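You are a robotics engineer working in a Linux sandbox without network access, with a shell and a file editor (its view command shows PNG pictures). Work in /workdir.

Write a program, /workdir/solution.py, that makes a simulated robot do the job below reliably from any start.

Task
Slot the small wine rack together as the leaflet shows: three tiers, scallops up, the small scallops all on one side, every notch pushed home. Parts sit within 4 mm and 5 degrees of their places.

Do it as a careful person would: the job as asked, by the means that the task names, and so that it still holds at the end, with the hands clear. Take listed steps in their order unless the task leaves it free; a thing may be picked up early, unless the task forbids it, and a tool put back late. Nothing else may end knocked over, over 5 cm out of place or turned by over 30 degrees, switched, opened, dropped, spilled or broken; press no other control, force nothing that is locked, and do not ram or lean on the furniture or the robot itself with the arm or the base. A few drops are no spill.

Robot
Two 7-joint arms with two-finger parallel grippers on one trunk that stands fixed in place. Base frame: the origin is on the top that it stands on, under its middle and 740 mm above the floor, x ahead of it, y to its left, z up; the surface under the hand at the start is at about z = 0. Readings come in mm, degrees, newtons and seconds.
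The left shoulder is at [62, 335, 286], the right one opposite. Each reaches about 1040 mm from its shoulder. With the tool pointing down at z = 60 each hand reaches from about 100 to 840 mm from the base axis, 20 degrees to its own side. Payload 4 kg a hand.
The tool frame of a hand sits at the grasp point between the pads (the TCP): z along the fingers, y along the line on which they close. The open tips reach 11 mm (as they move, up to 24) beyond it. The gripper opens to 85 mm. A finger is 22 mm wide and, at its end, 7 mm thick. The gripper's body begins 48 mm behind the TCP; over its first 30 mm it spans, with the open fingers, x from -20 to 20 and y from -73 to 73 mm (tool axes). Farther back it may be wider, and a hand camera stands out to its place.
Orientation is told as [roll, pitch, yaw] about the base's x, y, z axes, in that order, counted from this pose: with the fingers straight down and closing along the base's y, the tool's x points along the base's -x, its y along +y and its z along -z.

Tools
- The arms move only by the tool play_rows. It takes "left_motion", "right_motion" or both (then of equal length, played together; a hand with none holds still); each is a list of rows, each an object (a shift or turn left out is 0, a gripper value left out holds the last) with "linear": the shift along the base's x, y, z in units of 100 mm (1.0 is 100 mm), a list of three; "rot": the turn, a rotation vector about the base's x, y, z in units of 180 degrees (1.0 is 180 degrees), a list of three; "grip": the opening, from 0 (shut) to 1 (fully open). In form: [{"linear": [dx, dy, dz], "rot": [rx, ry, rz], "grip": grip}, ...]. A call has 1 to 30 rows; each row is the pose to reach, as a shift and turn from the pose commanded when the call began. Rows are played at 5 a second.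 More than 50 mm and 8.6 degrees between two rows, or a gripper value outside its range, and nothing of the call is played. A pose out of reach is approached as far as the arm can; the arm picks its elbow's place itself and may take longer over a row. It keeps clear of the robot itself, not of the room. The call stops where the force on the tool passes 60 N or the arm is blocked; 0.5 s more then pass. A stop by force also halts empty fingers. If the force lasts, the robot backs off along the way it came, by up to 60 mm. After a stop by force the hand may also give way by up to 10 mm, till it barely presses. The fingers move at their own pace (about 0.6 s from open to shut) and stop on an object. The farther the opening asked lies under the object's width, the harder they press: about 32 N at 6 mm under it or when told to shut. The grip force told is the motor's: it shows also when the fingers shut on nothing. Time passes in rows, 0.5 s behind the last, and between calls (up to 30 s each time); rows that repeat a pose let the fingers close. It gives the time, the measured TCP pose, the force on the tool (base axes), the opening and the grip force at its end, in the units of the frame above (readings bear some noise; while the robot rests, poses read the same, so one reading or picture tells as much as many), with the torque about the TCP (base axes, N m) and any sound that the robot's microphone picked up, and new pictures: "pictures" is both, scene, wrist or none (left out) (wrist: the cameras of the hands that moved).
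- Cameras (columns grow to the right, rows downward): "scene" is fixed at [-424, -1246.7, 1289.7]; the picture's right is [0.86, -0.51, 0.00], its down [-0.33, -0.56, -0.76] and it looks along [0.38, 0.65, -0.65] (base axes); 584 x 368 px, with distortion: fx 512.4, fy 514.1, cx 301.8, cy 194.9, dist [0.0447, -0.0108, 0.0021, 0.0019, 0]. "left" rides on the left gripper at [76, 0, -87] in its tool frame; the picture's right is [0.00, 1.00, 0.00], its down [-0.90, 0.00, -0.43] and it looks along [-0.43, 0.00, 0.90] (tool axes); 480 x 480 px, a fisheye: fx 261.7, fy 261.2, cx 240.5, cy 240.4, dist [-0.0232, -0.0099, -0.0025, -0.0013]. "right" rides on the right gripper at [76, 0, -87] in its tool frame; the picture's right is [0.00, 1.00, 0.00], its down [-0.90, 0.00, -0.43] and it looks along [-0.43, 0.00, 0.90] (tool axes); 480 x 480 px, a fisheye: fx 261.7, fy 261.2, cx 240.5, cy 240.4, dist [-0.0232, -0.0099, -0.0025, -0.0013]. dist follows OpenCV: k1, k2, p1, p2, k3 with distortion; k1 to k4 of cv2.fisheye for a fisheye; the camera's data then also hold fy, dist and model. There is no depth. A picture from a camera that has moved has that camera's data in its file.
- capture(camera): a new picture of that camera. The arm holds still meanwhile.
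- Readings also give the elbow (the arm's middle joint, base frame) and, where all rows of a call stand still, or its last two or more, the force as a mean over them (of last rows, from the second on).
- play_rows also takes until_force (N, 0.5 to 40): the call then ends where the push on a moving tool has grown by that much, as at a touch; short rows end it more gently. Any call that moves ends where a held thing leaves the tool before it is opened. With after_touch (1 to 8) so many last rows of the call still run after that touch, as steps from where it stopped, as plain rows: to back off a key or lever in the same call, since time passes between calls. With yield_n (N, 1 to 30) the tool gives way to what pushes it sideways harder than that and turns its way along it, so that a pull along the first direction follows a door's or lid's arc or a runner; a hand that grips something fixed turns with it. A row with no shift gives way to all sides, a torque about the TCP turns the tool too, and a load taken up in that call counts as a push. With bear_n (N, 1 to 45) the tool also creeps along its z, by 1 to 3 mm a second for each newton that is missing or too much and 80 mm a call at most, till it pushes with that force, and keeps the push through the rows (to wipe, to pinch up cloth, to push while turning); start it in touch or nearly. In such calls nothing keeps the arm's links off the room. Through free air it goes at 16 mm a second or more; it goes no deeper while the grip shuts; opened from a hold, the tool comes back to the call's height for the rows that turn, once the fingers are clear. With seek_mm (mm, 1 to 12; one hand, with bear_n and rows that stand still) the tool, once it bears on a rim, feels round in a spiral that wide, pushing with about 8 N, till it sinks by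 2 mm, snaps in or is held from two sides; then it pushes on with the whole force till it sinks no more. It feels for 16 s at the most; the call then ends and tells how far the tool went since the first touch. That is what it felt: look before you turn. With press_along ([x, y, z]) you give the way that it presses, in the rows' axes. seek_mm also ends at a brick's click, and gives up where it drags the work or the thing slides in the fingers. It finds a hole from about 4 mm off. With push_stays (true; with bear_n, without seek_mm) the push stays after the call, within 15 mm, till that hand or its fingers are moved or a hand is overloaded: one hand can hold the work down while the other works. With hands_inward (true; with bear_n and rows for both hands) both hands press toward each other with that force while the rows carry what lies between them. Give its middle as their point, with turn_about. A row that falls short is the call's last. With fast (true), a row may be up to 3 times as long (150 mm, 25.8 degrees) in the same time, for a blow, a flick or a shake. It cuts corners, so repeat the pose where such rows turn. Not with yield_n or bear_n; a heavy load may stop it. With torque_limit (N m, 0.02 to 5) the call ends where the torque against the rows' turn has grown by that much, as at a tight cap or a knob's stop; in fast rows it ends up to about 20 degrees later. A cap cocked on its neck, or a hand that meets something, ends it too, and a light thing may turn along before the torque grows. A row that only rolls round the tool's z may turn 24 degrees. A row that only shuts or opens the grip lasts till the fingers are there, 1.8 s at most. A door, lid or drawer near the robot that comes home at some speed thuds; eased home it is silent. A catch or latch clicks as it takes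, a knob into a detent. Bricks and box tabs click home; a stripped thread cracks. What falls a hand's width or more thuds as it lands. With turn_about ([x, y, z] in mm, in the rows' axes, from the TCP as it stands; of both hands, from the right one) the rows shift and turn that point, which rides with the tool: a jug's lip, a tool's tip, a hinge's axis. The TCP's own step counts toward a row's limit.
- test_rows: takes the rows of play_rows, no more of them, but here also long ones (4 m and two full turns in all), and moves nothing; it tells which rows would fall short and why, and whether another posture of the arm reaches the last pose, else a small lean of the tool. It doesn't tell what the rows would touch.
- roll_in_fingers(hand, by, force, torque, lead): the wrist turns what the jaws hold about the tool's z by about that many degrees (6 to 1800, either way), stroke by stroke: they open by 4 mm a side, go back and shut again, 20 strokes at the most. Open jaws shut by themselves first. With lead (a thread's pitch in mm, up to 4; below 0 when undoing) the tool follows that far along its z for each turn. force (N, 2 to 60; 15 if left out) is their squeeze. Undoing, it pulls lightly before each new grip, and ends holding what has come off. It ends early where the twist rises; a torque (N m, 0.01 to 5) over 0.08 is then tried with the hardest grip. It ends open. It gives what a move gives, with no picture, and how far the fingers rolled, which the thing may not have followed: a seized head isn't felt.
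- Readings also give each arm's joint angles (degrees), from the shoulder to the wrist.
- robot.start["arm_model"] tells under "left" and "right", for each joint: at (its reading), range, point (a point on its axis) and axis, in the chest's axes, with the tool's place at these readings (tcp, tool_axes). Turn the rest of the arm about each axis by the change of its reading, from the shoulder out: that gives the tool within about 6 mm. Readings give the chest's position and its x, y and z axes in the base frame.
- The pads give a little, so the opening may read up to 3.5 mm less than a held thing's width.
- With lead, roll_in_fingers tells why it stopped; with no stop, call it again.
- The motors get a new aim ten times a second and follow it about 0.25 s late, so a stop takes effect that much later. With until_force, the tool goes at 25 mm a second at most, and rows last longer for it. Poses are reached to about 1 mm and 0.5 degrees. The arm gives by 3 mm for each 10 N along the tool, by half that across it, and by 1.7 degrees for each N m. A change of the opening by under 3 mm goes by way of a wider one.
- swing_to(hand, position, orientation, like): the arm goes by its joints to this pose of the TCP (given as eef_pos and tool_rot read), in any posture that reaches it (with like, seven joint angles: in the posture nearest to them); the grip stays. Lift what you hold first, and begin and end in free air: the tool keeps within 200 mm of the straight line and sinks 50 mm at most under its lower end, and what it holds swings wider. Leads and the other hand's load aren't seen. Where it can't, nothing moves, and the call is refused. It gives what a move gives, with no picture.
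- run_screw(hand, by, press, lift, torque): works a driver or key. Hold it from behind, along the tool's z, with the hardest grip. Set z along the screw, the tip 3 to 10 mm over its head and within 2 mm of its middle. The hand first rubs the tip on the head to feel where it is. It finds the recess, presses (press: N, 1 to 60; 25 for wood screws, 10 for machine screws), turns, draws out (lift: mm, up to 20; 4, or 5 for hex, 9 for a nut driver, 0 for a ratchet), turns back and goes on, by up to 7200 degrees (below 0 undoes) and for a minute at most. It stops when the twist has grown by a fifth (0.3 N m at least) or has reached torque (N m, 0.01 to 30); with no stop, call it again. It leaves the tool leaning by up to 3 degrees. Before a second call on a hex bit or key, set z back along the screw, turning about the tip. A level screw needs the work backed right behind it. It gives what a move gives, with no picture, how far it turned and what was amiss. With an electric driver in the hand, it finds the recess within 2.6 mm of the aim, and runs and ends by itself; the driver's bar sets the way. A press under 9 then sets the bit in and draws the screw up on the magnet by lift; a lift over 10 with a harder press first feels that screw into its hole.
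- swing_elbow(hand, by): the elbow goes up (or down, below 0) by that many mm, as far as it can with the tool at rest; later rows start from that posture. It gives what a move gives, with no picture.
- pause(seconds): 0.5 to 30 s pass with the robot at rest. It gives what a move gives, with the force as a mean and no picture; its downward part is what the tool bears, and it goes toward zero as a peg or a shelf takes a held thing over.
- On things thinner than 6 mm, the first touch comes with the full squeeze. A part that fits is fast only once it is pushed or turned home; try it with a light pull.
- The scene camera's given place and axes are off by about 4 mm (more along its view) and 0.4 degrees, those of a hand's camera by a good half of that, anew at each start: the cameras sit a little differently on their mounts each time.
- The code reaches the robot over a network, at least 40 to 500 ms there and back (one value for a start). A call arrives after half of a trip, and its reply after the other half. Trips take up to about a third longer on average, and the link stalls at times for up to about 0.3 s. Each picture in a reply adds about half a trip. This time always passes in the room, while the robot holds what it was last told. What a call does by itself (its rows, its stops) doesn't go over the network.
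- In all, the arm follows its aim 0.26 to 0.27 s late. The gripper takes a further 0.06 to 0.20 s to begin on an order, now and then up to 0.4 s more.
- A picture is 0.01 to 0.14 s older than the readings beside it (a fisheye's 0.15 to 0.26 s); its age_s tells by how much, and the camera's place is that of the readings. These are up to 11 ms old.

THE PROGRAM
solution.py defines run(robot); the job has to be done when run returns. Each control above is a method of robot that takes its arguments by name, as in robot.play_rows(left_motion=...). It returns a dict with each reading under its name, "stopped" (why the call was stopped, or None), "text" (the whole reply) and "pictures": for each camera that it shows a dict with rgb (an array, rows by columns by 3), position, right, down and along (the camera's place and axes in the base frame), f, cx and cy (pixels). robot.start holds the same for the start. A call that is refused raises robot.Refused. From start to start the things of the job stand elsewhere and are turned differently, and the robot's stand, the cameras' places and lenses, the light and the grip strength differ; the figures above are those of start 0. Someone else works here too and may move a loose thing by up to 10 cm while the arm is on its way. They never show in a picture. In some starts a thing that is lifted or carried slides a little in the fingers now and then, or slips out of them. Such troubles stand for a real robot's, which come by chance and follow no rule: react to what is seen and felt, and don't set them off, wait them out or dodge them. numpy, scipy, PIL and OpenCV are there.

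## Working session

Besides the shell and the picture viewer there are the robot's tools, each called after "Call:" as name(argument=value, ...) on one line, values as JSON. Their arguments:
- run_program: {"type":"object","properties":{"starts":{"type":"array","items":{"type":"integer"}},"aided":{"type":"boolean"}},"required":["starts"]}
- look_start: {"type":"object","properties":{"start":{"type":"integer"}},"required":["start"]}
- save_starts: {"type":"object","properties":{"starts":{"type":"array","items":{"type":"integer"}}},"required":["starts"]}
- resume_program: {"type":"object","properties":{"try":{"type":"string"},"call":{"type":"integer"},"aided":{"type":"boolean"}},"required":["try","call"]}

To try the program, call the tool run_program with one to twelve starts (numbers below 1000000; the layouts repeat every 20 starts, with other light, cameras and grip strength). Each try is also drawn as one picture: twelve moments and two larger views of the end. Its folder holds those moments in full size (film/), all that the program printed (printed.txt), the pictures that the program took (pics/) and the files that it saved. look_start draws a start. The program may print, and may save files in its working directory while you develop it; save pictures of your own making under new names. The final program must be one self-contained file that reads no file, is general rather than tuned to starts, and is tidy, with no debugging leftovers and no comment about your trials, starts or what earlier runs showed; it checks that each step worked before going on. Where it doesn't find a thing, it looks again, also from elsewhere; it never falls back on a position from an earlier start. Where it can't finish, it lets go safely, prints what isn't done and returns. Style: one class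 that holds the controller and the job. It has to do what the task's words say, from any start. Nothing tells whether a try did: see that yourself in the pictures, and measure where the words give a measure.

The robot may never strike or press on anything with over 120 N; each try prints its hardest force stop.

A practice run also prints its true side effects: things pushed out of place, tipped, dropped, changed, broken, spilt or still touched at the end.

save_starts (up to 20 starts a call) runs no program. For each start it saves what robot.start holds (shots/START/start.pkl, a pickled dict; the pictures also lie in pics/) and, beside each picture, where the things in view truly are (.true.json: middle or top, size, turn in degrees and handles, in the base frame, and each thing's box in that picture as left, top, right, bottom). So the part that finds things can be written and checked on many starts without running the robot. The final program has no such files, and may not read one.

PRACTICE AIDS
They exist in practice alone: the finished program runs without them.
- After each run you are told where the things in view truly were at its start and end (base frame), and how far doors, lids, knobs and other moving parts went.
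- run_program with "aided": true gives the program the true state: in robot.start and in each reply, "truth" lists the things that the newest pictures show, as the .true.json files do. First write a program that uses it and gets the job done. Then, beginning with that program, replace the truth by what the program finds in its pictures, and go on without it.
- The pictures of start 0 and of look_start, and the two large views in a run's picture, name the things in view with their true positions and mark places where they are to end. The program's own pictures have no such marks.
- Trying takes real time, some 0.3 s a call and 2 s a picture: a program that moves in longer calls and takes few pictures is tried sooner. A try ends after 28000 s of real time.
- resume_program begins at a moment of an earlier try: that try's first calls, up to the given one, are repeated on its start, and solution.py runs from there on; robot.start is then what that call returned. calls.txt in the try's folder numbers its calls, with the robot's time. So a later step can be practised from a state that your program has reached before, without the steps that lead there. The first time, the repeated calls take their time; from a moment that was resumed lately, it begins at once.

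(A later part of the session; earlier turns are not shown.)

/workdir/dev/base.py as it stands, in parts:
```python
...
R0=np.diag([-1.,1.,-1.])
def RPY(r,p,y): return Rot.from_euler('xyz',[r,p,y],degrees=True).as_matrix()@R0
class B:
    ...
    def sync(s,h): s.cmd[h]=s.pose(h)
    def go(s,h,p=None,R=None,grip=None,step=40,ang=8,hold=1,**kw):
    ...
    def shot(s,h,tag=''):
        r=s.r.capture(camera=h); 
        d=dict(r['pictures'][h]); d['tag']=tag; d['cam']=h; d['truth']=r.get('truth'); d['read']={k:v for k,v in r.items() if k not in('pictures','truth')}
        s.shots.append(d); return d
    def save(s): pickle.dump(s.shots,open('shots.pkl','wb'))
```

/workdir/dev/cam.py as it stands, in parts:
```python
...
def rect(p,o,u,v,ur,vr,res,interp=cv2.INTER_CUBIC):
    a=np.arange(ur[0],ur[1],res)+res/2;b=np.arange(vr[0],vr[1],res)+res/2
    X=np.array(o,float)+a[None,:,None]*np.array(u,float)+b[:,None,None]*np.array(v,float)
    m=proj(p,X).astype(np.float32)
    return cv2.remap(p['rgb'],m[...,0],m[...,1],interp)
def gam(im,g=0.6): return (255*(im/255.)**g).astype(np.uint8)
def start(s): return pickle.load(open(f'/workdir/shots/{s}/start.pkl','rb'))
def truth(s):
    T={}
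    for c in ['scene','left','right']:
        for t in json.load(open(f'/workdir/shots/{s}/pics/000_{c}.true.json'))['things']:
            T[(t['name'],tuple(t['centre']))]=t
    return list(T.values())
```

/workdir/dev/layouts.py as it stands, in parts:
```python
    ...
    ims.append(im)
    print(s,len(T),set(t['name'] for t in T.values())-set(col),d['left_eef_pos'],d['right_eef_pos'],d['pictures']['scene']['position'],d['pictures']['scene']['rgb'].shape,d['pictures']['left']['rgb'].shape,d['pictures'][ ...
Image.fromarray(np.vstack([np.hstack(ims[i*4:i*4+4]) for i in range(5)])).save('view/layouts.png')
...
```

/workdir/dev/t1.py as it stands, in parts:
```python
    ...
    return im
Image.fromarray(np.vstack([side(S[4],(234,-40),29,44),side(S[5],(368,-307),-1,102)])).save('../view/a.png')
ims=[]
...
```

View /workdir/view/a.png

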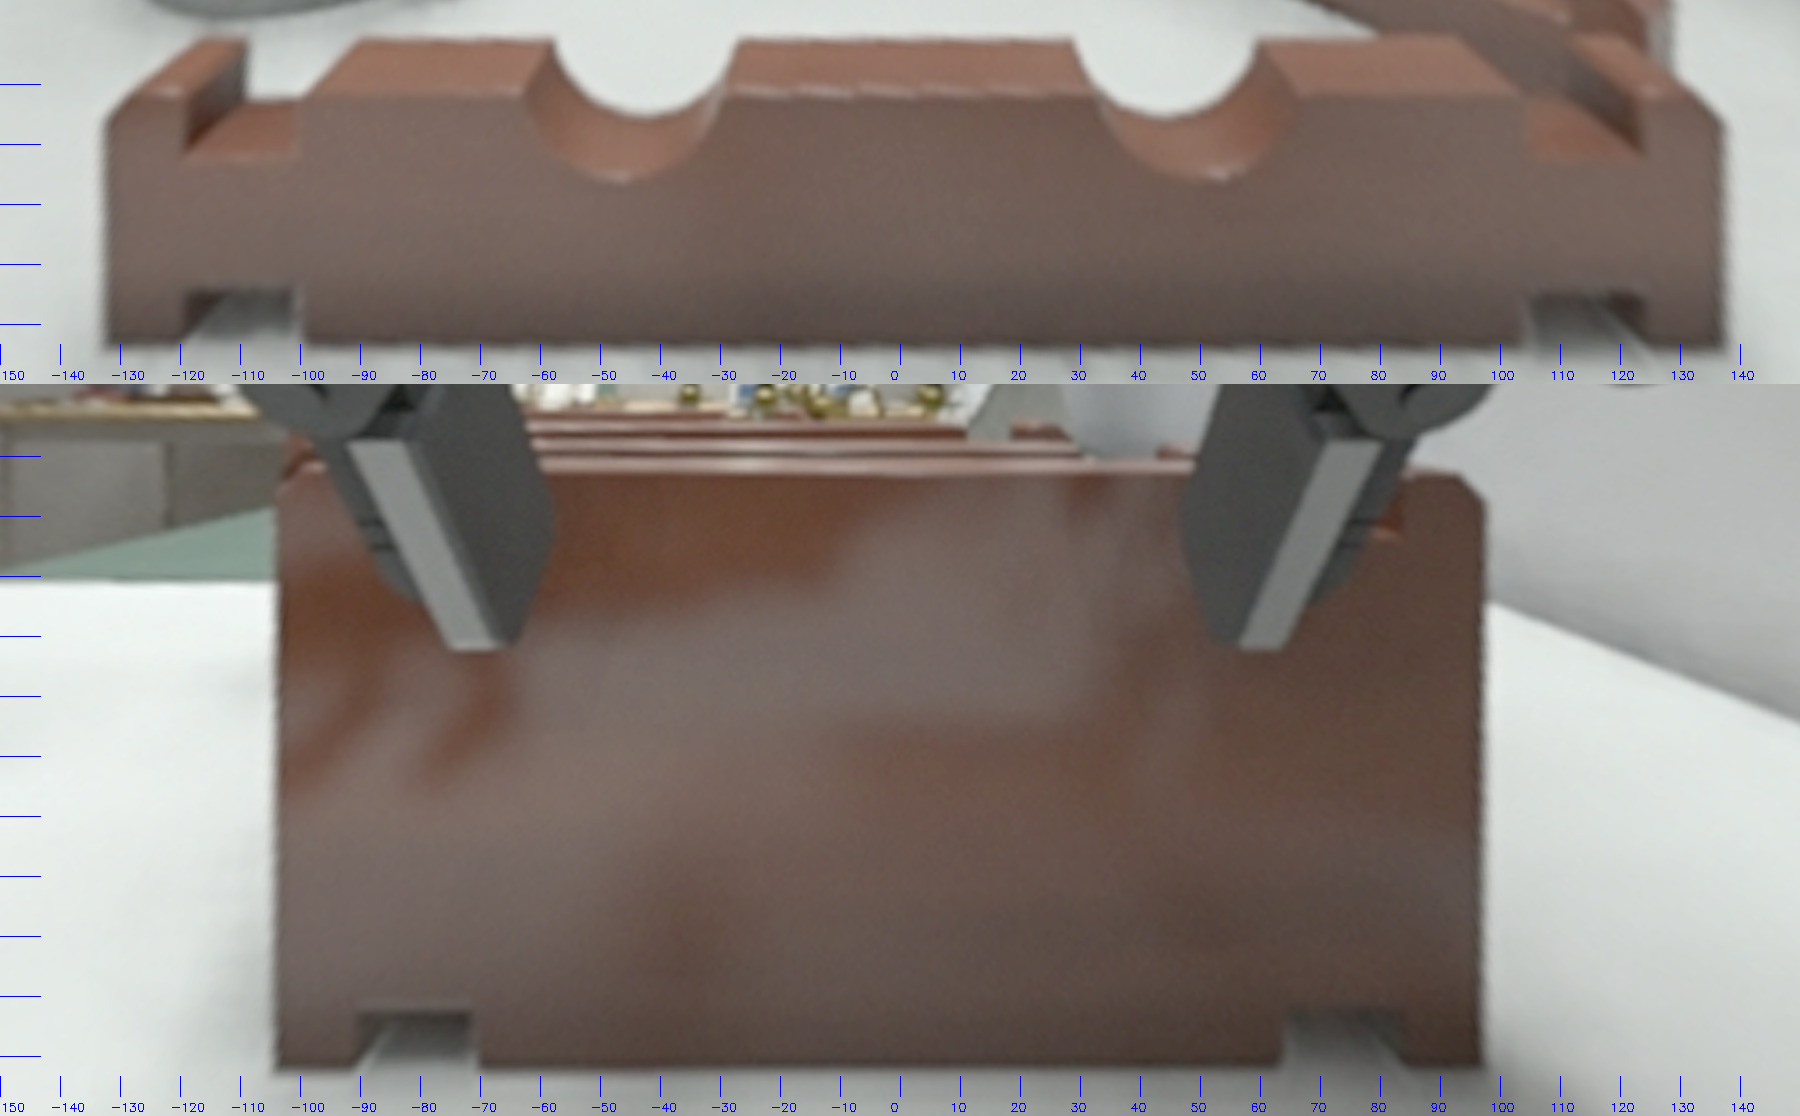

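View /workdir/view/b.png

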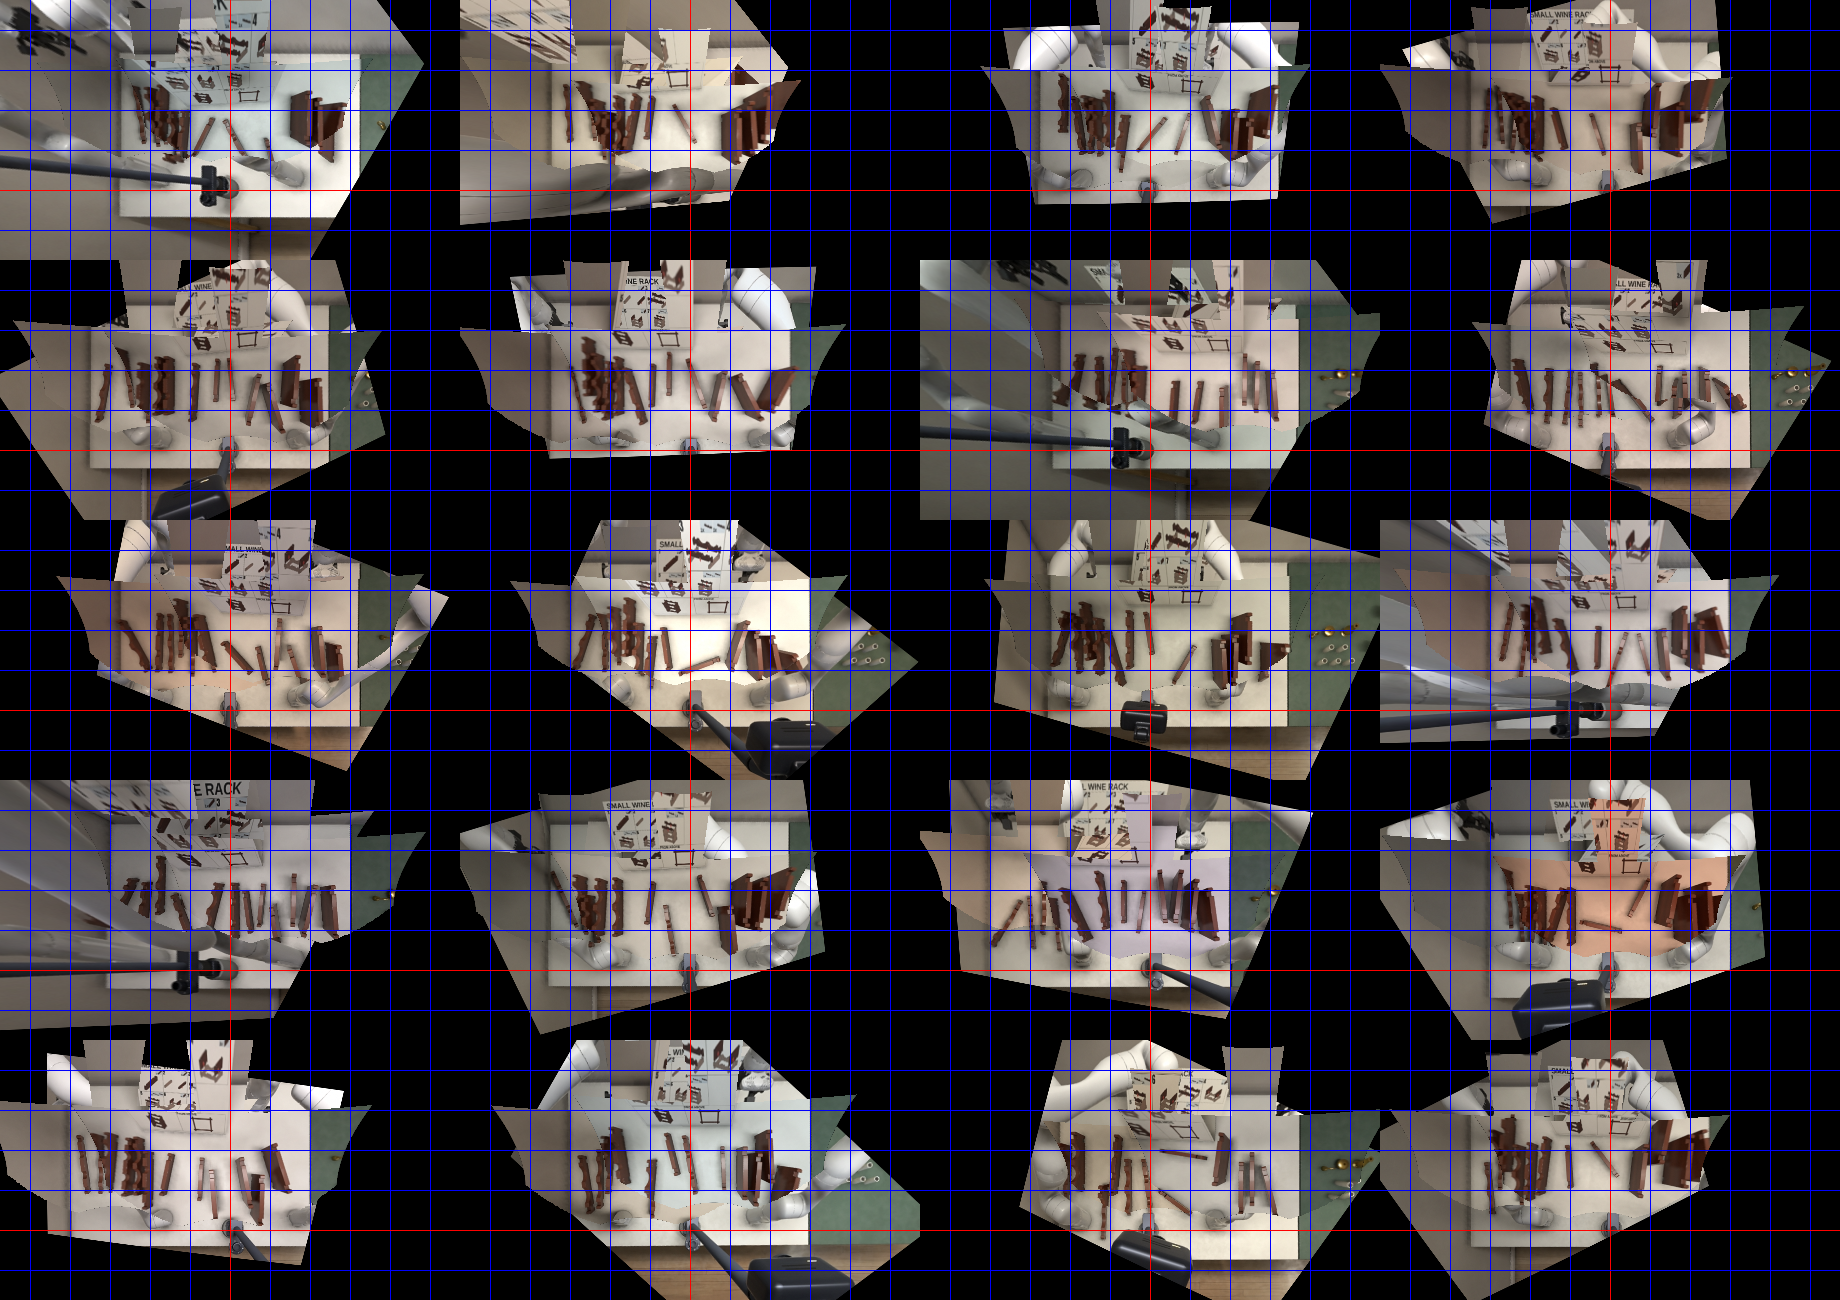

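```bash
cd /workdir; cat >> dev/base.py <<'E'
from scipy.optimize import least_squares
def fk(m,q):
    R=np.eye(3);t=np.zeros(3);pts=[]
    for p,a,q0,qq in zip(m['point'],m['axis'],m['at'],q):
        p=np.array(p);a=np.array(a)/np.linalg.norm(a)
        pts.append(R@p+t)
        Q=Rot.from_rotvec(a*np.radians(qq-q0)).as_matrix()
        t=t+R@(p-Q@p);R=R@Q
    c=np.array([0,0,285.9])
    return R@np.array(m['tcp'])+t+c,R@np.array(m['tool_axes']).T,np.array(pts)+c
def ik(m,h,p,R):
    p=np.array(p,float);w=p-309.5*R[:,2];sh=np.array([60,330 if h=='left' else -330,286.]);d=w-sh
    az=np.degrees(np.arctan2(d[1],d[0]));best=None
    for j7 in(-120,0,120):
        q0=np.array([-az if h=='left' else az,25,0,100,0,55,j7.__float__()])
        def f(q):
            a,b,_=fk(m,q)
            return np.r_[a-p,Rot.from_matrix(b@R.T).as_rotvec()*300,q[2]*0.05]
        lo,hi=np.array(m['range']).T
        r=least_squares(f,np.clip(q0,lo+1,hi-1),bounds=(lo,hi))
        if best is None or r.cost<best.cost: best=r
    return best.x,best.cost
def swing(b,h,p,R):
    q,c=ik(b.r.start['arm_model'][h],h,p,R)
    e=Rot.from_matrix(R@R0.T).as_euler('xyz',degrees=True)
    b.last=b.r.swing_to(hand=h,position=list(map(float,p)),orientation=e.tolist(),like=q.tolist())
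    b.cmd[h]=(np.array(p,float),R)
    print('swing',h,np.round(q),round(c,1),b.last[h+'_joint angles'],b.last[h+'_eef_pos'],b.last[h+'_tool_rot'],b.last['time'],b.last['stopped'])
def show(b,h,tag=''):
    r=b.last
    print(tag,r['time'],h,r[h+'_eef_pos'],r[h+'_tool_rot'],'F',r[h+'_ft_force'],'M',r[h+'_moment'],'w',r[h+'_grip_width'],r[h+'_gripper_force'],'q',r[h+'_joint angles'],'elb',r[h+'_elbow'])
E
cat > dev/e2.py <<'E'
def run(robot):
    b=B(robot)
    # start 3: feet near y=-75 and 110
    T=robot.start['truth']
    def near(name,y): return min((t for t in T if t['name']==name),key=lambda t:abs(t['centre'][1]-y))
    b.go('left',[330,400,330])
    b.go('right',[330,-200,330],RPY(0,0,-90))
    LOOK=RPY(0,0,-270)@Rot.from_euler('y',75,degrees=True).as_matrix()
    LOOKR=RPY(0,0,-90)@Rot.from_euler('y',75,degrees=True).as_matrix()
    print(LOOK,LOOKR)
    for h,name,y,H in(('right','low foot',-100,34),('right','tall side',-200,102),('left','bottle rail',330,44),('left','neck rail',380,44)):
        o='left' if h=='right' else 'right'; sg=1 if h=='right' else -1
        t=near(name,y);x,y,_=t['centre'];yaw=(t['yaw']+90)%180-90-180
        tilt=15 if h=='left' else 0
        G=lambda yw:RPY(0,0,yw)@Rot.from_euler('y',-tilt,degrees=True).as_matrix()
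        if name in('low foot','bottle rail'):
            if h=='left':
                b.go('left',[400,450,400]); b.go('right',[330,-250,330],RPY(0,0,-90))
            swing(b,o,[330,sg*200,330],LOOK if o=='left' else LOOKR)
        swing(b,h,[x,y,H+170],G(yaw))
        b.go(h,[x,y,H+60],grip=32/85,hold=3,pictures='wrist');show(b,h,'above'); b.shot(h,'above '+name)
        b.go(h,[x,y,H+2],step=15);show(b,h,'down')
        b.go(h,grip=0,hold=3);show(b,h,'shut')
        b.go(h,[x,y,H+150]);show(b,h,'lift'); 
        r=robot.pause(seconds=1.5); b.last=r; show(b,h,'pause'); b.shot(h,'held '+name)
        b.go(h,[330,-sg*30,330],G(-180));show(b,h,'shown')
        LK=LOOK if o=='left' else LOOKR
        for dx,dy,dz in((0,130,-50),(-90,25,-75),(90,25,-75),(0,60,-75)):
            b.go(o,[330+dx,sg*(dy+0),330+dz-(25 if H>60 else 0)],LK,hold=2); b.shot(o,'side '+name)
        show(b,o,'looker')
        b.go(o,[330,sg*200,330])
        b.go(h,[x,y,H+150],G(yaw))
        b.go(h,[x,y,H+12]);b.go(h,[x,y,H-2],step=3,until_force=5);show(b,h,'set');print(b.last['text'][-400:])
        b.sync(h)
        b.go(h,grip=32/85,hold=3);b.go(h,[x,y,H+170])
    # the gripper seen from the front and the side
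    for yw in(-180,-270):
        b.go('left',[330,30,330],RPY(0,0,yw))
        b.go('right',[330,-130,290],hold=2);b.shot('right','gripper')
        b.go('right',[330,-130,380],hold=2);b.shot('right','gripper')
    b.go('left',grip=1,hold=4); b.go('right',[330,-130,290],hold=2);b.shot('right','gripper')
    b.go('left',grip=0,hold=4); b.shot('right','gripper')
    b.save()
E
cat > dev/t2.py <<'E'
from base import *
from cam import *
d=start(3)
for t in truth(3): print(t['name'],t['centre'],t['yaw'])
LOOK=RPY(0,0,-270)@Rot.from_euler('y',75,degrees=True).as_matrix()
LOOKR=RPY(0,0,-90)@Rot.from_euler('y',75,degrees=True).as_matrix()
print(LOOK.round(2),LOOKR.round(2))
for h,p,R in(('left',[330,200,330],LOOK),('left',[240,25,255],LOOK),('left',[420,25,255],LOOK),('right',[330,-200,330],LOOKR),('left',[330,30,330],RPY(0,0,-180))):
    q,c=ik(d['arm_model'][h],h,p,R);print(h,q.round(),c,fk(d['arm_model'][h],q)[2][[3,5]].round())
E
cd dev; python3 t2.py
```

```text
low foot [306.0, 240.0, 17.0] -165.0
low foot [281.0, 56.0, 17.0] 18.0
neck rail [357.0, 611.0, 22.0] -5.0
bottle rail [320.0, 335.0, 22.0] 0.0
tall side [227.0, -113.0, 51.0] 2.0
tall side [375.0, -173.0, 51.0] -5.0
neck rail [298.0, 383.0, 22.0] 5.0
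bottle rail [330.0, 433.0, 22.0] 2.0
tall side [304.0, -261.0, 51.0] -1.0
tall side [430.0, -358.0, 51.0] -15.0
neck rail [336.0, 485.0, 22.0] -5.0
bottle rail [378.0, 549.0, 22.0] 4.0
leaflet [619.0, 100.0, 133.0] -90.0
[[ 0.   -1.    0.  ]
 [-0.26 -0.   -0.97]
 [ 0.97  0.   -0.26]] [[-0.    1.   -0.  ]
 [ 0.26  0.    0.97]
 [ 0.97  0.   -0.26]]
left [-32.  21.   0. 127. -55.  93. 154.] 3.1606612806829406e-26 [[187. 417. 678.]
 [330. 499. 410.]]
left [-45.  58. -77. 145. -96.  16. 175.] 582.2506123769673 [[304. 588. 512.]
 [287. 321. 348.]]
left [  1.  36.  -0. 123. -85.  76. 158.] 1.2933766087714284e-25 [[305. 332. 628.]
 [420. 324. 335.]]
right [-32.  21.  -0. 127. -55.  93. 154.] 1.506014844129246e-26 [[ 187. -416.  678.]
 [ 330. -499.  410.]]
left [ 48.  13.  -0.  87.   0.  80. -48.] 7.971203532604366e-26 [[127. 264. 696.]
 [330.  30. 639.]]
```

```bash
cd /workdir; sed -i "s/\[330,sg\*200,330\]/[410,sg*160,330]/g; s/\[330,-sg\*30,330\]/[410,-sg*30,330]/; s/\[330+dx,/[410+dx,/; s/(-90,25,-75),(90,25,-75)/(-80,25,-75),(80,25,-75)/; s/'low foot',-100/'low foot',56/; s/'tall side',-200/'tall side',-113/; s/\[330,30,330\]/[410,30,330]/; s/\[330,-130,/[410,-130,/g" dev/e2.py; cat dev/base.py dev/e2.py > solution.py
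```

```text
(no output)
```

Call:
run_program(starts=[3], aided=true)

```text
start 3: the program ran to its end; ended at 224 s after 113 calls; force stops 1, the hardest at 60 N; side effects: none; picture: runs/004_start3/film.png
truly, at the start (base frame, mm): low foot middle [306.0, 240.0, 17.0], turned -165.0 degrees; low foot middle [281.0, 56.0, 17.0], turned 18.0 degrees; neck rail middle [357.0, 611.0, 22.0], turned -5.0 degrees; bottle rail middle [320.0, 335.0, 22.0], turned 0.0 degrees; tall side middle [227.0, -113.0, 51.0], turned 2.0 degrees; tall side middle [375.0, -173.0, 51.0], turned -5.0 degrees; neck rail middle [298.0, 383.0, 22.0], turned 5.0 degrees; bottle rail middle [330.0, 433.0, 22.0], turned 2.0 degrees; tall side middle [304.0, -261.0, 51.0], turned -1.0 degrees; tall side middle [430.0, -358.0, 51.0], turned -15.0 degrees; neck rail middle [336.0, 485.0, 22.0], turned -5.0 degrees; bottle rail middle [378.0, 549.0, 22.0], turned 4.0 degrees; leaflet middle [619.0, 100.0, 133.0], turned -90.0 degrees
truly, at the end (base frame, mm): low foot middle [306.0, 240.0, 17.0], turned -165.0 degrees; low foot middle [280.0, 56.0, 17.0], turned 18.0 degrees; neck rail middle [357.0, 611.0, 22.0], turned -5.0 degrees; bottle rail middle [319.0, 335.0, 22.0], turned 0.0 degrees; tall side middle [227.0, -113.0, 51.0], turned 2.0 degrees; tall side middle [375.0, -173.0, 51.0], turned -5.0 degrees; neck rail middle [298.0, 383.0, 22.0], turned 5.0 degrees; bottle rail middle [330.0, 433.0, 22.0], turned 2.0 degrees; tall side middle [304.0, -261.0, 51.0], turned -1.0 degrees; tall side middle [430.0, -358.0, 51.0], turned -15.0 degrees; neck rail middle [336.0, 485.0, 22.0], turned -5.0 degrees; bottle rail middle [378.0, 549.0, 22.0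], turned 4.0 degrees; leaflet middle [619.0, 100.0, 133.0], turned -90.0 degrees
]
chest axes: [[1.0, 0.0, 0.0], [0.0, 1.0, 0.0], [0.0, 0.0, 1.0]]
hardest press of base, trunk or arm so far: 37 N
stops so far: 1, the hardest at 60 N
stopped in row 6 (left hand): the force on the tool changed by as much as was asked; the commanded pose now lies on the row's line, as far along as the tool got
swing left [-11.  10.   0. 117.   2.  68.   5.] 0.0 [-7.6, 9.6, 4.0, 117.0, 1.1, 68.3, 6.1] [297.3, 383.6, 214.0] [0.0, -15.0, -174.9] 161.4 None
above 163.5 left [297.8, 384.2, 104.5] [0.0, -15.1, -175.0] F [-0.8, 0.3, 0.7] M [-0.02, -0.01, 0.06] w 32.3 0.1 q [-10.7, 22.8, 0.5, 126.5, 2.0, 45.8, 4.5] elb [219.3, 365.8, 674.4]
down 166.1 left [298.0, 382.9, 46.6] [0.0, -15.1, -175.0] F [-0.4, 0.5, 0.0] M [-0.01, 0.02, -0.02] w 32.3 0.0 q [-10.3, 31.9, 0.7, 129.2, 2.2, 33.9, 4.0] elb [281.8, 373.9, 642.3]
shut 168.2 left [298.2, 382.9, 46.8] [0.0, -15.0, -175.0] F [-0.1, -0.8, -0.5] M [-0.05, 0.05, -0.03] w 17.9 33.3 q [-10.3, 31.8, 0.7, 129.3, 2.2, 33.8, 4.0] elb [275.9, 376.4, 644.6]
lift 170.1 left [297.9, 383.2, 194.0] [-0.1, -15.1, -175.0] F [-0.1, 0.2, -1.7] M [0.01, -0.01, 0.01] w 17.9 32.7 q [-10.5, 11.7, 0.4, 119.0, 1.7, 64.3, 5.0] elb [143.8, 351.0, 700.1]
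pause 172.4 left [297.9, 383.1, 193.8] [0.0, -15.1, -175.0] F [1.1, 0.5, -0.6] M [-0.02, 0.02, -0.01] w 17.9 32.8 q [-10.5, 11.7, 0.4, 119.0, 1.7, 64.3, 5.0] elb [143.8, 351.0, 700.1]
shown 176.0 left [409.9, 28.9, 329.8] [0.0, -14.8, -179.8] F [-0.3, 0.5, -1.8] M [-0.01, 0.0, 0.01] w 17.9 32.6 q [27.8, 30.7, -13.3, 63.6, -2.8, 97.6, -40.3] elb [253.6, 233.6, 648.9]
looker 185.4 right [409.9, -59.8, 254.9] [0.1, 75.0, -89.8] F [0.3, -0.4, -0.1] M [-0.01, 0.02, -0.02] w 32.2 0.0 q [-10.3, 35.6, -7.4, 124.4, -79.0, 73.5, 158.6] elb [299.1, -377.0, 626.9]
stopped stopped in row 6 (left hand): the force on the tool changed by as much as was asked; the commanded pose now lies on the row's line, as far along as the tool got
set 194.9 left [298.0, 382.8, 46.8] [0.0, -15.0, -175.1] F [1.3, 0.6, -0.6] M [-0.02, 0.0, -0.03] w 17.9 32.7 q [-10.0, 31.8, 1.2, 129.3, 1.8, 33.8, 4.6] elb [278.0, 374.8, 643.6]
nts allow a turn about the tool's z of: [260.0, -270.0]
chest position: [0.1, 0.0, 286.0]
chest axes: [[1.0, 0.0, 0.0], [0.0, 1.0, 0.0], [0.0, 0.0, 1.0]]
hardest press of base, trunk or arm so far: 37 N
stops so far: 1, the hardest at 60 N
stopped in row 6 (left hand): the force on the tool changed by as much as was asked; the commanded pose now lies on the row's line, as far along as the tool got
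```

```bash
cd /workdir; ls runs
```

```text
002_start1
003_start0
004_start3
```

```bash
cd /workdir; grep -v "^chest\|^\[\|^ \[" runs/004_start3/printed.txt | cut -c1-230 | grep -v "^stops so\|^hardest\|allow a turn\|^stopped in"| head -48; ls -l --time-style=full-iso runs/004_start3/pics | awk '{print $7,$9}' | sed -n '2p;$p'; python3 -c "
import pickle,numpy as np,cv2
from PIL import Image
S=pickle.load(open('runs/004_start3/shots.pkl','rb'))
print([(i,s['tag']) for i,s in enumerate(S)])
g=lambda s:cv2.resize((255*(s['rgb']/255.)**0.7).astype(np.uint8),(320,320),interpolation=cv2.INTER_AREA)
Image.fromarray(np.vstack([np.hstack([g(s) for s in S[i*6:i*6+6]]) for i in range(5)])).save('view/a.png')
"
```

```text
swing left [-20.  26.   0. 117. -65.  89. 146.] 0.0 [-21.4, 26.3, -1.3, 117.3, -64.6, 89.0, 146.0] [410.0, 160.4, 329.9] [-0.4, 74.9, 89.6] 22.3 None
swing right [ 60.  24.  -0.  96.  -0.  60. -42.] 0.0 [60.0, 23.9, 0.1, 96.0, 0.0, 59.8, -41.9] [281.4, 55.6, 204.2] [-0.2, 0.2, -161.9] 28.9 None
above 30.9 right [281.2, 56.0, 94.8] [0.1, -0.1, -162.0] F [0.4, -0.3, 0.0] M [-0.05, 0.0, 0.01] w 31.7 0.2 q [59.9, 33.7, -0.2, 103.8, 0.1, 42.7, -42.1] elb [178.6, -130.1, 633.4]
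down 33.5 right [281.3, 56.8, 35.9] [0.1, -0.1, -162.0] F [0.4, 0.7, 0.5] M [0.0, -0.02, -0.02] w 31.7 0.1 q [60.0, 40.3, -0.1, 106.0, 0.1, 33.9, -42.1] elb [199.5, -96.0, 607.7]
shut 35.6 right [281.3, 56.7, 36.1] [0.1, -0.1, -162.0] F [-0.3, -0.4, 3.3] M [-0.16, 0.22, 0.06] w 17.8 32.5 q [60.0, 40.2, -0.1, 106.1, 0.1, 33.8, -42.2] elb [199.5, -96.0, 607.7]
lift 37.5 right [279.6, 57.0, 185.5] [0.1, -0.1, -162.0] F [0.2, 0.0, -0.4] M [-0.01, -0.05, -0.01] w 17.8 32.8 q [59.9, 25.6, -0.5, 97.2, 0.2, 57.3, -42.4] elb [155.3, -176.2, 666.7]
pause 39.8 right [279.8, 56.8, 185.0] [0.1, -0.1, -162.0] F [0.7, -0.3, -0.8] M [0.03, -0.02, 0.03] w 17.8 32.8 q [59.9, 25.6, -0.5, 97.3, 0.2, 57.2, -42.4] elb [156.6, -175.9, 666.0]
shown 42.7 right [410.6, -30.4, 330.2] [0.0, -0.1, -179.9] F [-1.0, 0.5, -0.8] M [0.0, -0.03, 0.0] w 17.8 33.0 q [44.7, 20.7, 6.6, 76.5, -2.4, 82.9, -38.1] elb [170.0, -227.0, 678.6]
looker 52.1 left [410.0, 59.9, 255.6] [-0.5, 74.9, 89.6] F [-0.5, -0.1, 0.2] M [-0.01, 0.05, 0.01] w 85.2 0.0 q [-10.1, 35.3, -7.1, 124.5, -79.1, 73.5, 158.6] elb [300.7, 377.3, 628.3]
stopped stopped in row 6 (right hand): the force on the tool changed by as much as was asked; the commanded pose now lies on the row's line, as far along as the tool got
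set 60.8 right [281.2, 56.4, 36.0] [-0.1, 0.0, -162.0] F [0.0, 0.6, 0.5] M [-0.01, -0.1, -0.04] w 17.8 32.9 q [59.2, 40.2, -1.2, 106.3, 1.4, 33.6, -43.3] elb [202.6, -101.7, 606.2]
2, 40.2, -1.2, 106.3, 1.4, 33.6, -43.3]
right_elbow: [202.6, -101.7, 606.2]
swing right [ 52.  -2.  -0. 115.  -0.  67. -50.] 0.0 [53.1, -2.3, 0.9, 115.6, 0.1, 66.3, -50.3] [226.9, -113.2, 272.3] [-0.3, 0.2, -178.1] 67.0 None
above 69.2 right [227.1, -113.0, 161.7] [0.0, 0.1, -178.0] F [0.1, 0.9, -0.4] M [0.04, 0.0, 0.0] w 31.9 0.0 q [52.3, 8.2, 0.0, 129.1, 0.1, 42.6, -50.3] elb [101.6, -285.7, 703.2]
down 71.8 right [227.1, -112.6, 103.9] [0.0, 0.1, -178.0] F [-0.2, -0.3, 0.5] M [0.03, 0.03, 0.02] w 31.9 0.0 q [52.2, 16.8, -0.1, 134.2, 0.2, 29.0, -50.4] elb [140.4, -234.2, 688.4]
shut 73.8 right [227.1, -112.6, 104.2] [0.0, 0.1, -177.9] F [-0.7, -0.5, 0.7] M [-0.03, -0.04, 0.05] w 17.9 32.7 q [52.2, 16.8, -0.1, 134.2, 0.2, 29.0, -50.4] elb [140.5, -234.7, 688.5]
lift 75.8 right [226.8, -112.8, 252.3] [0.0, 0.1, -178.0] F [0.2, 0.4, -2.7] M [-0.01, 0.02, -0.01] w 17.9 32.6 q [51.3, -0.8, -0.9, 118.2, 0.1, 62.5, -50.3] elb [60.3, -337.2, 708.5]
pause 78.1 right [226.8, -112.8, 252.2] [0.0, 0.1, -178.0] F [-0.4, 0.5, -1.8] M [0.03, 0.0, -0.02] w 17.9 32.8 q [51.3, -0.8, -0.9, 118.2, 0.1, 62.5, -50.3] elb [60.3, -337.2, 708.5]
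shown 81.0 right [410.0, -29.9, 330.6] [-0.1, 0.0, -179.9] F [-0.4, -0.3, -2.6] M [0.02, -0.02, -0.05] w 17.9 32.1 q [45.2, 20.6, 7.1, 76.7, -2.5, 82.8, -38.1] elb [168.7, -225.3, 681.4]
looker 90.9 left [409.3, 58.9, 230.4] [-0.5, 75.1, 89.5] F [0.0, 0.4, 0.5] M [0.01, 0.02, 0.0] w 85.2 0.0 q [-6.9, 39.2, -3.0, 125.2, -80.9, 75.1, 163.8] elb [320.7, 366.8, 611.5]
stopped stopped in row 6 (right hand): the force on the tool changed by as much as was asked; the commanded pose now lies on the row's line, as far along as the tool got
set 99.6 right [227.0, -113.5, 104.5] [-0.2, 0.1, -178.2] F [0.5, -0.8, -2.7] M [-0.02, -0.03, 0.02] w 17.9 33.3 q [51.5, 16.6, -0.6, 134.4, 0.3, 28.8, -50.5] elb [139.9, -240.7, 687.5]
5, 16.6, -0.6, 134.4, 0.3, 28.8, -50.5]
right_elbow: [139.9, -240.7, 687.5]
stopped stopped in row 8 (left hand): the force on the tool passed its limit at 60 N (the readings are from after the stop); the commanded pose is now the measured one
swing right [-20.  26.  -0. 117. -65.  89. 146.] 0.0 [-21.0, 26.5, -0.7, 117.2, -64.7, 89.3, 146.1] [410.4, -160.5, 330.0] [0.1, 75.1, -89.8] 114.5 None
swing left [ -1.  12.   0. 114.   0.  69.   1.] 0.0 [-1.3, 11.9, 0.0, 114.2, 0.0, 69.1, 1.4] [319.9, 334.7, 213.8] [0.3, -15.1, 179.8] 122.6 None
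above 124.8 left [320.5, 335.0, 104.6] [-0.1, -15.2, 180.0] F [-0.6, 0.3, 0.3] M [0.0, -0.01, -0.03] w 31.5 0.1 q [-0.9, 24.4, 0.1, 123.3, 0.4, 47.5, 0.7] elb [233.8, 336.3, 668.2]
down 127.4 left [320.5, 334.6, 46.1] [-0.1, -15.2, 180.0] F [0.4, -0.4, -0.4] M [0.03, 0.0, -0.04] w 31.5 0.0 q [-0.8, 33.1, 0.2, 126.0, 0.4, 36.1, 0.7] elb [289.5, 338.4, 639.9]
shut 129.5 left [320.5, 334.6, 46.3] [0.0, -15.2, 179.9] F [-0.5, -0.1, -0.3] M [-0.02, -0.06, 0.04] w 18.2 32.7 q [-0.9, 33.0, 0.1, 126.1, 0.4, 36.1, 0.7] elb [289.4, 339.8, 637.9]
lift 131.4 left [319.0, 335.7, 194.9] [-0.1, -15.2, 180.0] F [1.1, 0.6, -1.2] M [0.01, 0.0, 0.01] w 18.2 32.9 q [-1.1, 13.6, 0.0, 116.3, 0.4, 65.4, 0.9] elb [156.4, 339.5, 694.1]
pause 133.7 left [319.1, 335.7, 194.7] [-0.1, -15.2, 180.0] F [-0.2, 0.6, -1.6] M [0.0, 0.02, 0.04] w 18.2 32.8 q [-1.1, 13.6, 0.0, 116.3, 0.4, 65.3, 0.9] elb [156.4, 339.5, 694.1]
shown 137.2 left [409.2, 29.7, 329.4] [-0.1, -15.2, 179.9] F [0.2, -0.2, -0.2] M [0.03, -0.02, 0.03] w 18.2 32.7 q [29.7, 30.7, -9.6, 63.5, -4.5, 98.2, -38.6] elb [245.4, 229.9, 646.8]
looker 146.6 right [410.6, -59.8, 255.5] [0.0, 75.0, -89.9] F [-0.6, 0.3, 0.9] M [0.01, -0.04, -0.01] w 32.2 0.0 q [-10.7, 35.6, -7.9, 124.2, -78.8, 73.3, 158.3] elb [300.3, -379.1, 629.3]
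stopped stopped in row 6 (left hand): the force on the tool changed by as much as was asked; the commanded pose now lies on the row's line, as far along as the tool got
set 155.9 left [319.8, 335.2, 46.2] [0.0, -15.0, 179.9] F [-0.4, 0.1, -0.9] M [0.01, -0.03, -0.03] w 18.2 32.7 q [-1.1, 32.9, 0.0, 126.3, 0.5, 35.8, 0.7] elb [290.2, 340.3, 637.4]
swing left [-11.  10.   0. 117.   2.  68.   5.] 0.0 [-7.6, 9.6, 4.0, 117.0, 1.1, 68.3, 6.1] [297.3, 383.6, 214.0] [0.0, -15.0, -174.9] 161.4 None
above 163.5 left [297.8, 384.2, 104.5] [0.0, -15.1, -175.0] F [-0.8, 0.3, 0.7] M [-0.02, -0.01, 0.06] w 32.3 0.1 q [-10.7, 22.8, 0.5, 126.5, 2.0, 45.8, 4.5] elb [219.3, 365.8, 674.4]
down 166.1 left [298.0, 382.9, 46.6] [0.0, -15.1, -175.0] F [-0.4, 0.5, 0.0] M [-0.01, 0.02, -0.02] w 32.3 0.0 q [-10.3, 31.9, 0.7, 129.2, 2.2, 33.9, 4.0] elb [281.8, 373.9, 642.3]
shut 168.2 left [298.2, 382.9, 46.8] [0.0, -15.0, -175.0] F [-0.1, -0.8, -0.5] M [-0.05, 0.05, -0.03] w 17.9 33.3 q [-10.3, 31.8, 0.7, 129.3, 2.2, 33.8, 4.0] elb [275.9, 376.4, 644.6]
lift 170.1 left [297.9, 383.2, 194.0] [-0.1, -15.1, -175.0] F [-0.1, 0.2, -1.7] M [0.01, -0.01, 0.01] w 17.9 32.7 q [-10.5, 11.7, 0.4, 119.0, 1.7, 64.3, 5.0] elb [143.8, 351.0, 700.1]
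pause 172.4 left [297.9, 383.1, 193.8] [0.0, -15.1, -175.0] F [1.1, 0.5, -0.6] M [-0.02, 0.02, -0.01] w 17.9 32.8 q [-10.5, 11.7, 0.4, 119.0, 1.7, 64.3, 5.0] elb [143.8, 351.0, 700.1]
shown 176.0 left [409.9, 28.9, 329.8] [0.0, -14.8, -179.8] F [-0.3, 0.5, -1.8] M [-0.01, 0.0, 0.01] w 17.9 32.6 q [27.8, 30.7, -13.3, 63.6, -2.8, 97.6, -40.3] elb [253.6, 233.6, 648.9]
looker 185.4 right [409.9, -59.8, 254.9] [0.1, 75.0, -89.8] F [0.3, -0.4, -0.1] M [-0.01, 0.02, -0.02] w 32.2 0.0 q [-10.3, 35.6, -7.4, 124.4, -79.0, 73.5, 158.6] elb [299.1, -377.0, 626.9]
stopped stopped in row 6 (left hand): the force on the tool changed by as much as was asked; the commanded pose now lies on the row's line, as far along as the tool got
set 194.9 left [298.0, 382.8, 46.8] [0.0, -15.0, -175.1] F [1.3, 0.6, -0.6] M [-0.02, 0.0, -0.03] w 17.9 32.7 q [-10.0, 31.8, 1.2, 129.3, 1.8, 33.8, 4.6] elb [278.0, 374.8, 643.6]
00:00:00.000000000 000_left.json
00:00:00.000000000 140_right.png
[(0, 'above low foot'), (1, 'held low foot'), (2, 'side low foot'), (3, 'side low foot'), (4, 'side low foot'), (5, 'side low foot'), (6, 'above tall side'), (7, 'held tall side'), (8, 'side tall side'), (9, 'side tall side'), (10, 'side tall side'), (11, 'side tall side'), (12, 'above bottle rail'), (13, 'held bottle rail'), (14, 'side bottle rail'), (15, 'side bottle rail'), (16, 'side bottle rail'), (17, 'side bottle rail'), (18, 'above neck rail'), (19, 'held neck rail'), (20, 'side neck rail'), (21, 'side neck rail'), (22, 'side neck rail'), (23, 'side neck rail'), (24, 'gripper'), (25, 'gripper'), (26, 'gripper'), (27, 'gripper'), (28, 'gripper'), (29, 'gripper')]
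```

View /workdir/view/a.png

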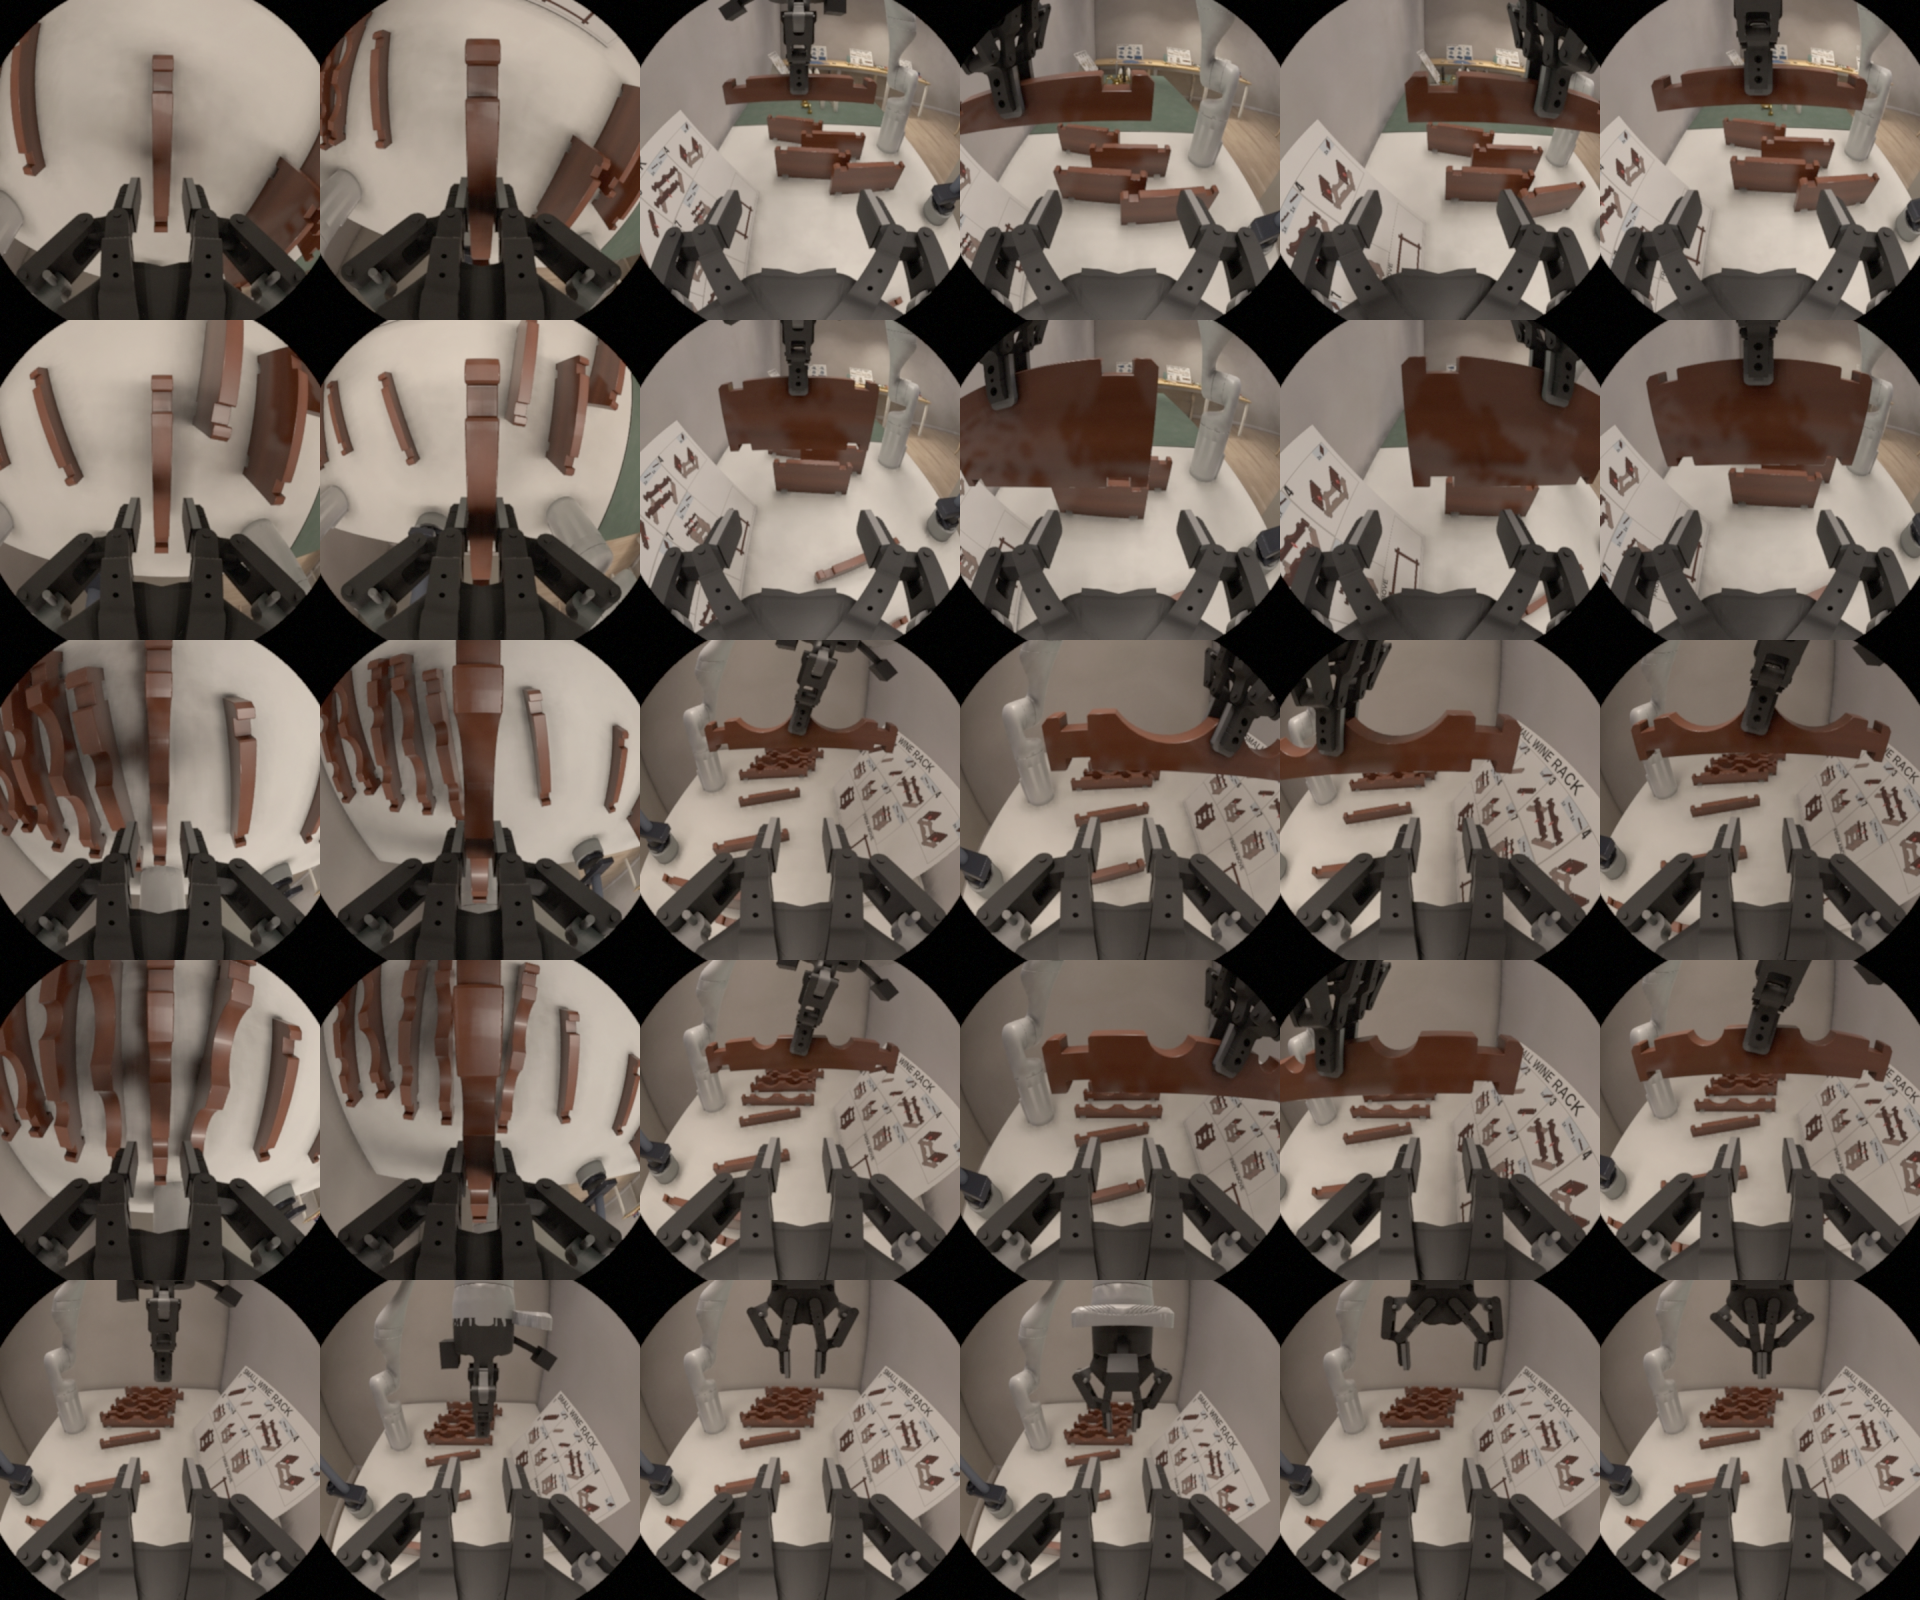

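```bash
cd /workdir/dev; cat > t3.py <<'E'
from cam import *
from base import RPY
S=pickle.load(open('../runs/004_start3/shots.pkl','rb'))
def grid(im,ur,vr,k,step=10):
    im=im.copy()
    for x in range(ur[0],ur[1],step):
        X=int((x-ur[0])*k); im[::4,X]=(0,120,255)
        if x%20==0: cv2.putText(im,str(x),(X-10,im.shape[0]-5),0,0.35,(255,255,0))
    for z in range(vr[0],vr[1],step):
        Z=int((z-vr[0])*k); im[Z,::4]=(0,120,255); cv2.putText(im,str(z),(2,Z+4),0,0.35,(255,255,0))
    return im
ims=[]
for i,ax,vr in((26,1,(-110,30)),(28,1,(-110,30)),(24,0,(-110,30)),(25,0,(-230,-90)),(27,1,(-230,-90)),(29,1,(-110,30))):
    s=S[i];r=s['read'];p=np.array(r['left_eef_pos']);R=RPY(*r['left_tool_rot'])
    ims.append(grid(gam(rect(s,p,R[:,ax],R[:,2],(-110,110),vr,1/2.8),0.5),(-110,110),vr,2.8))
Image.fromarray(np.vstack([np.hstack(ims[:3]),np.hstack(ims[3:])])).save('../view/a.png')
E
python3 t3.py
```

```text
Traceback (most recent call last):
  File "/workdir/dev/t3.py", line 14, in <module>
    s=S[i];r=s['read'];p=np.array(r['left_eef_pos']);R=RPY(*r['left_tool_rot'])
                                  ~^^^^^^^^^^^^^^^^
KeyError: 'left_eef_pos'
```

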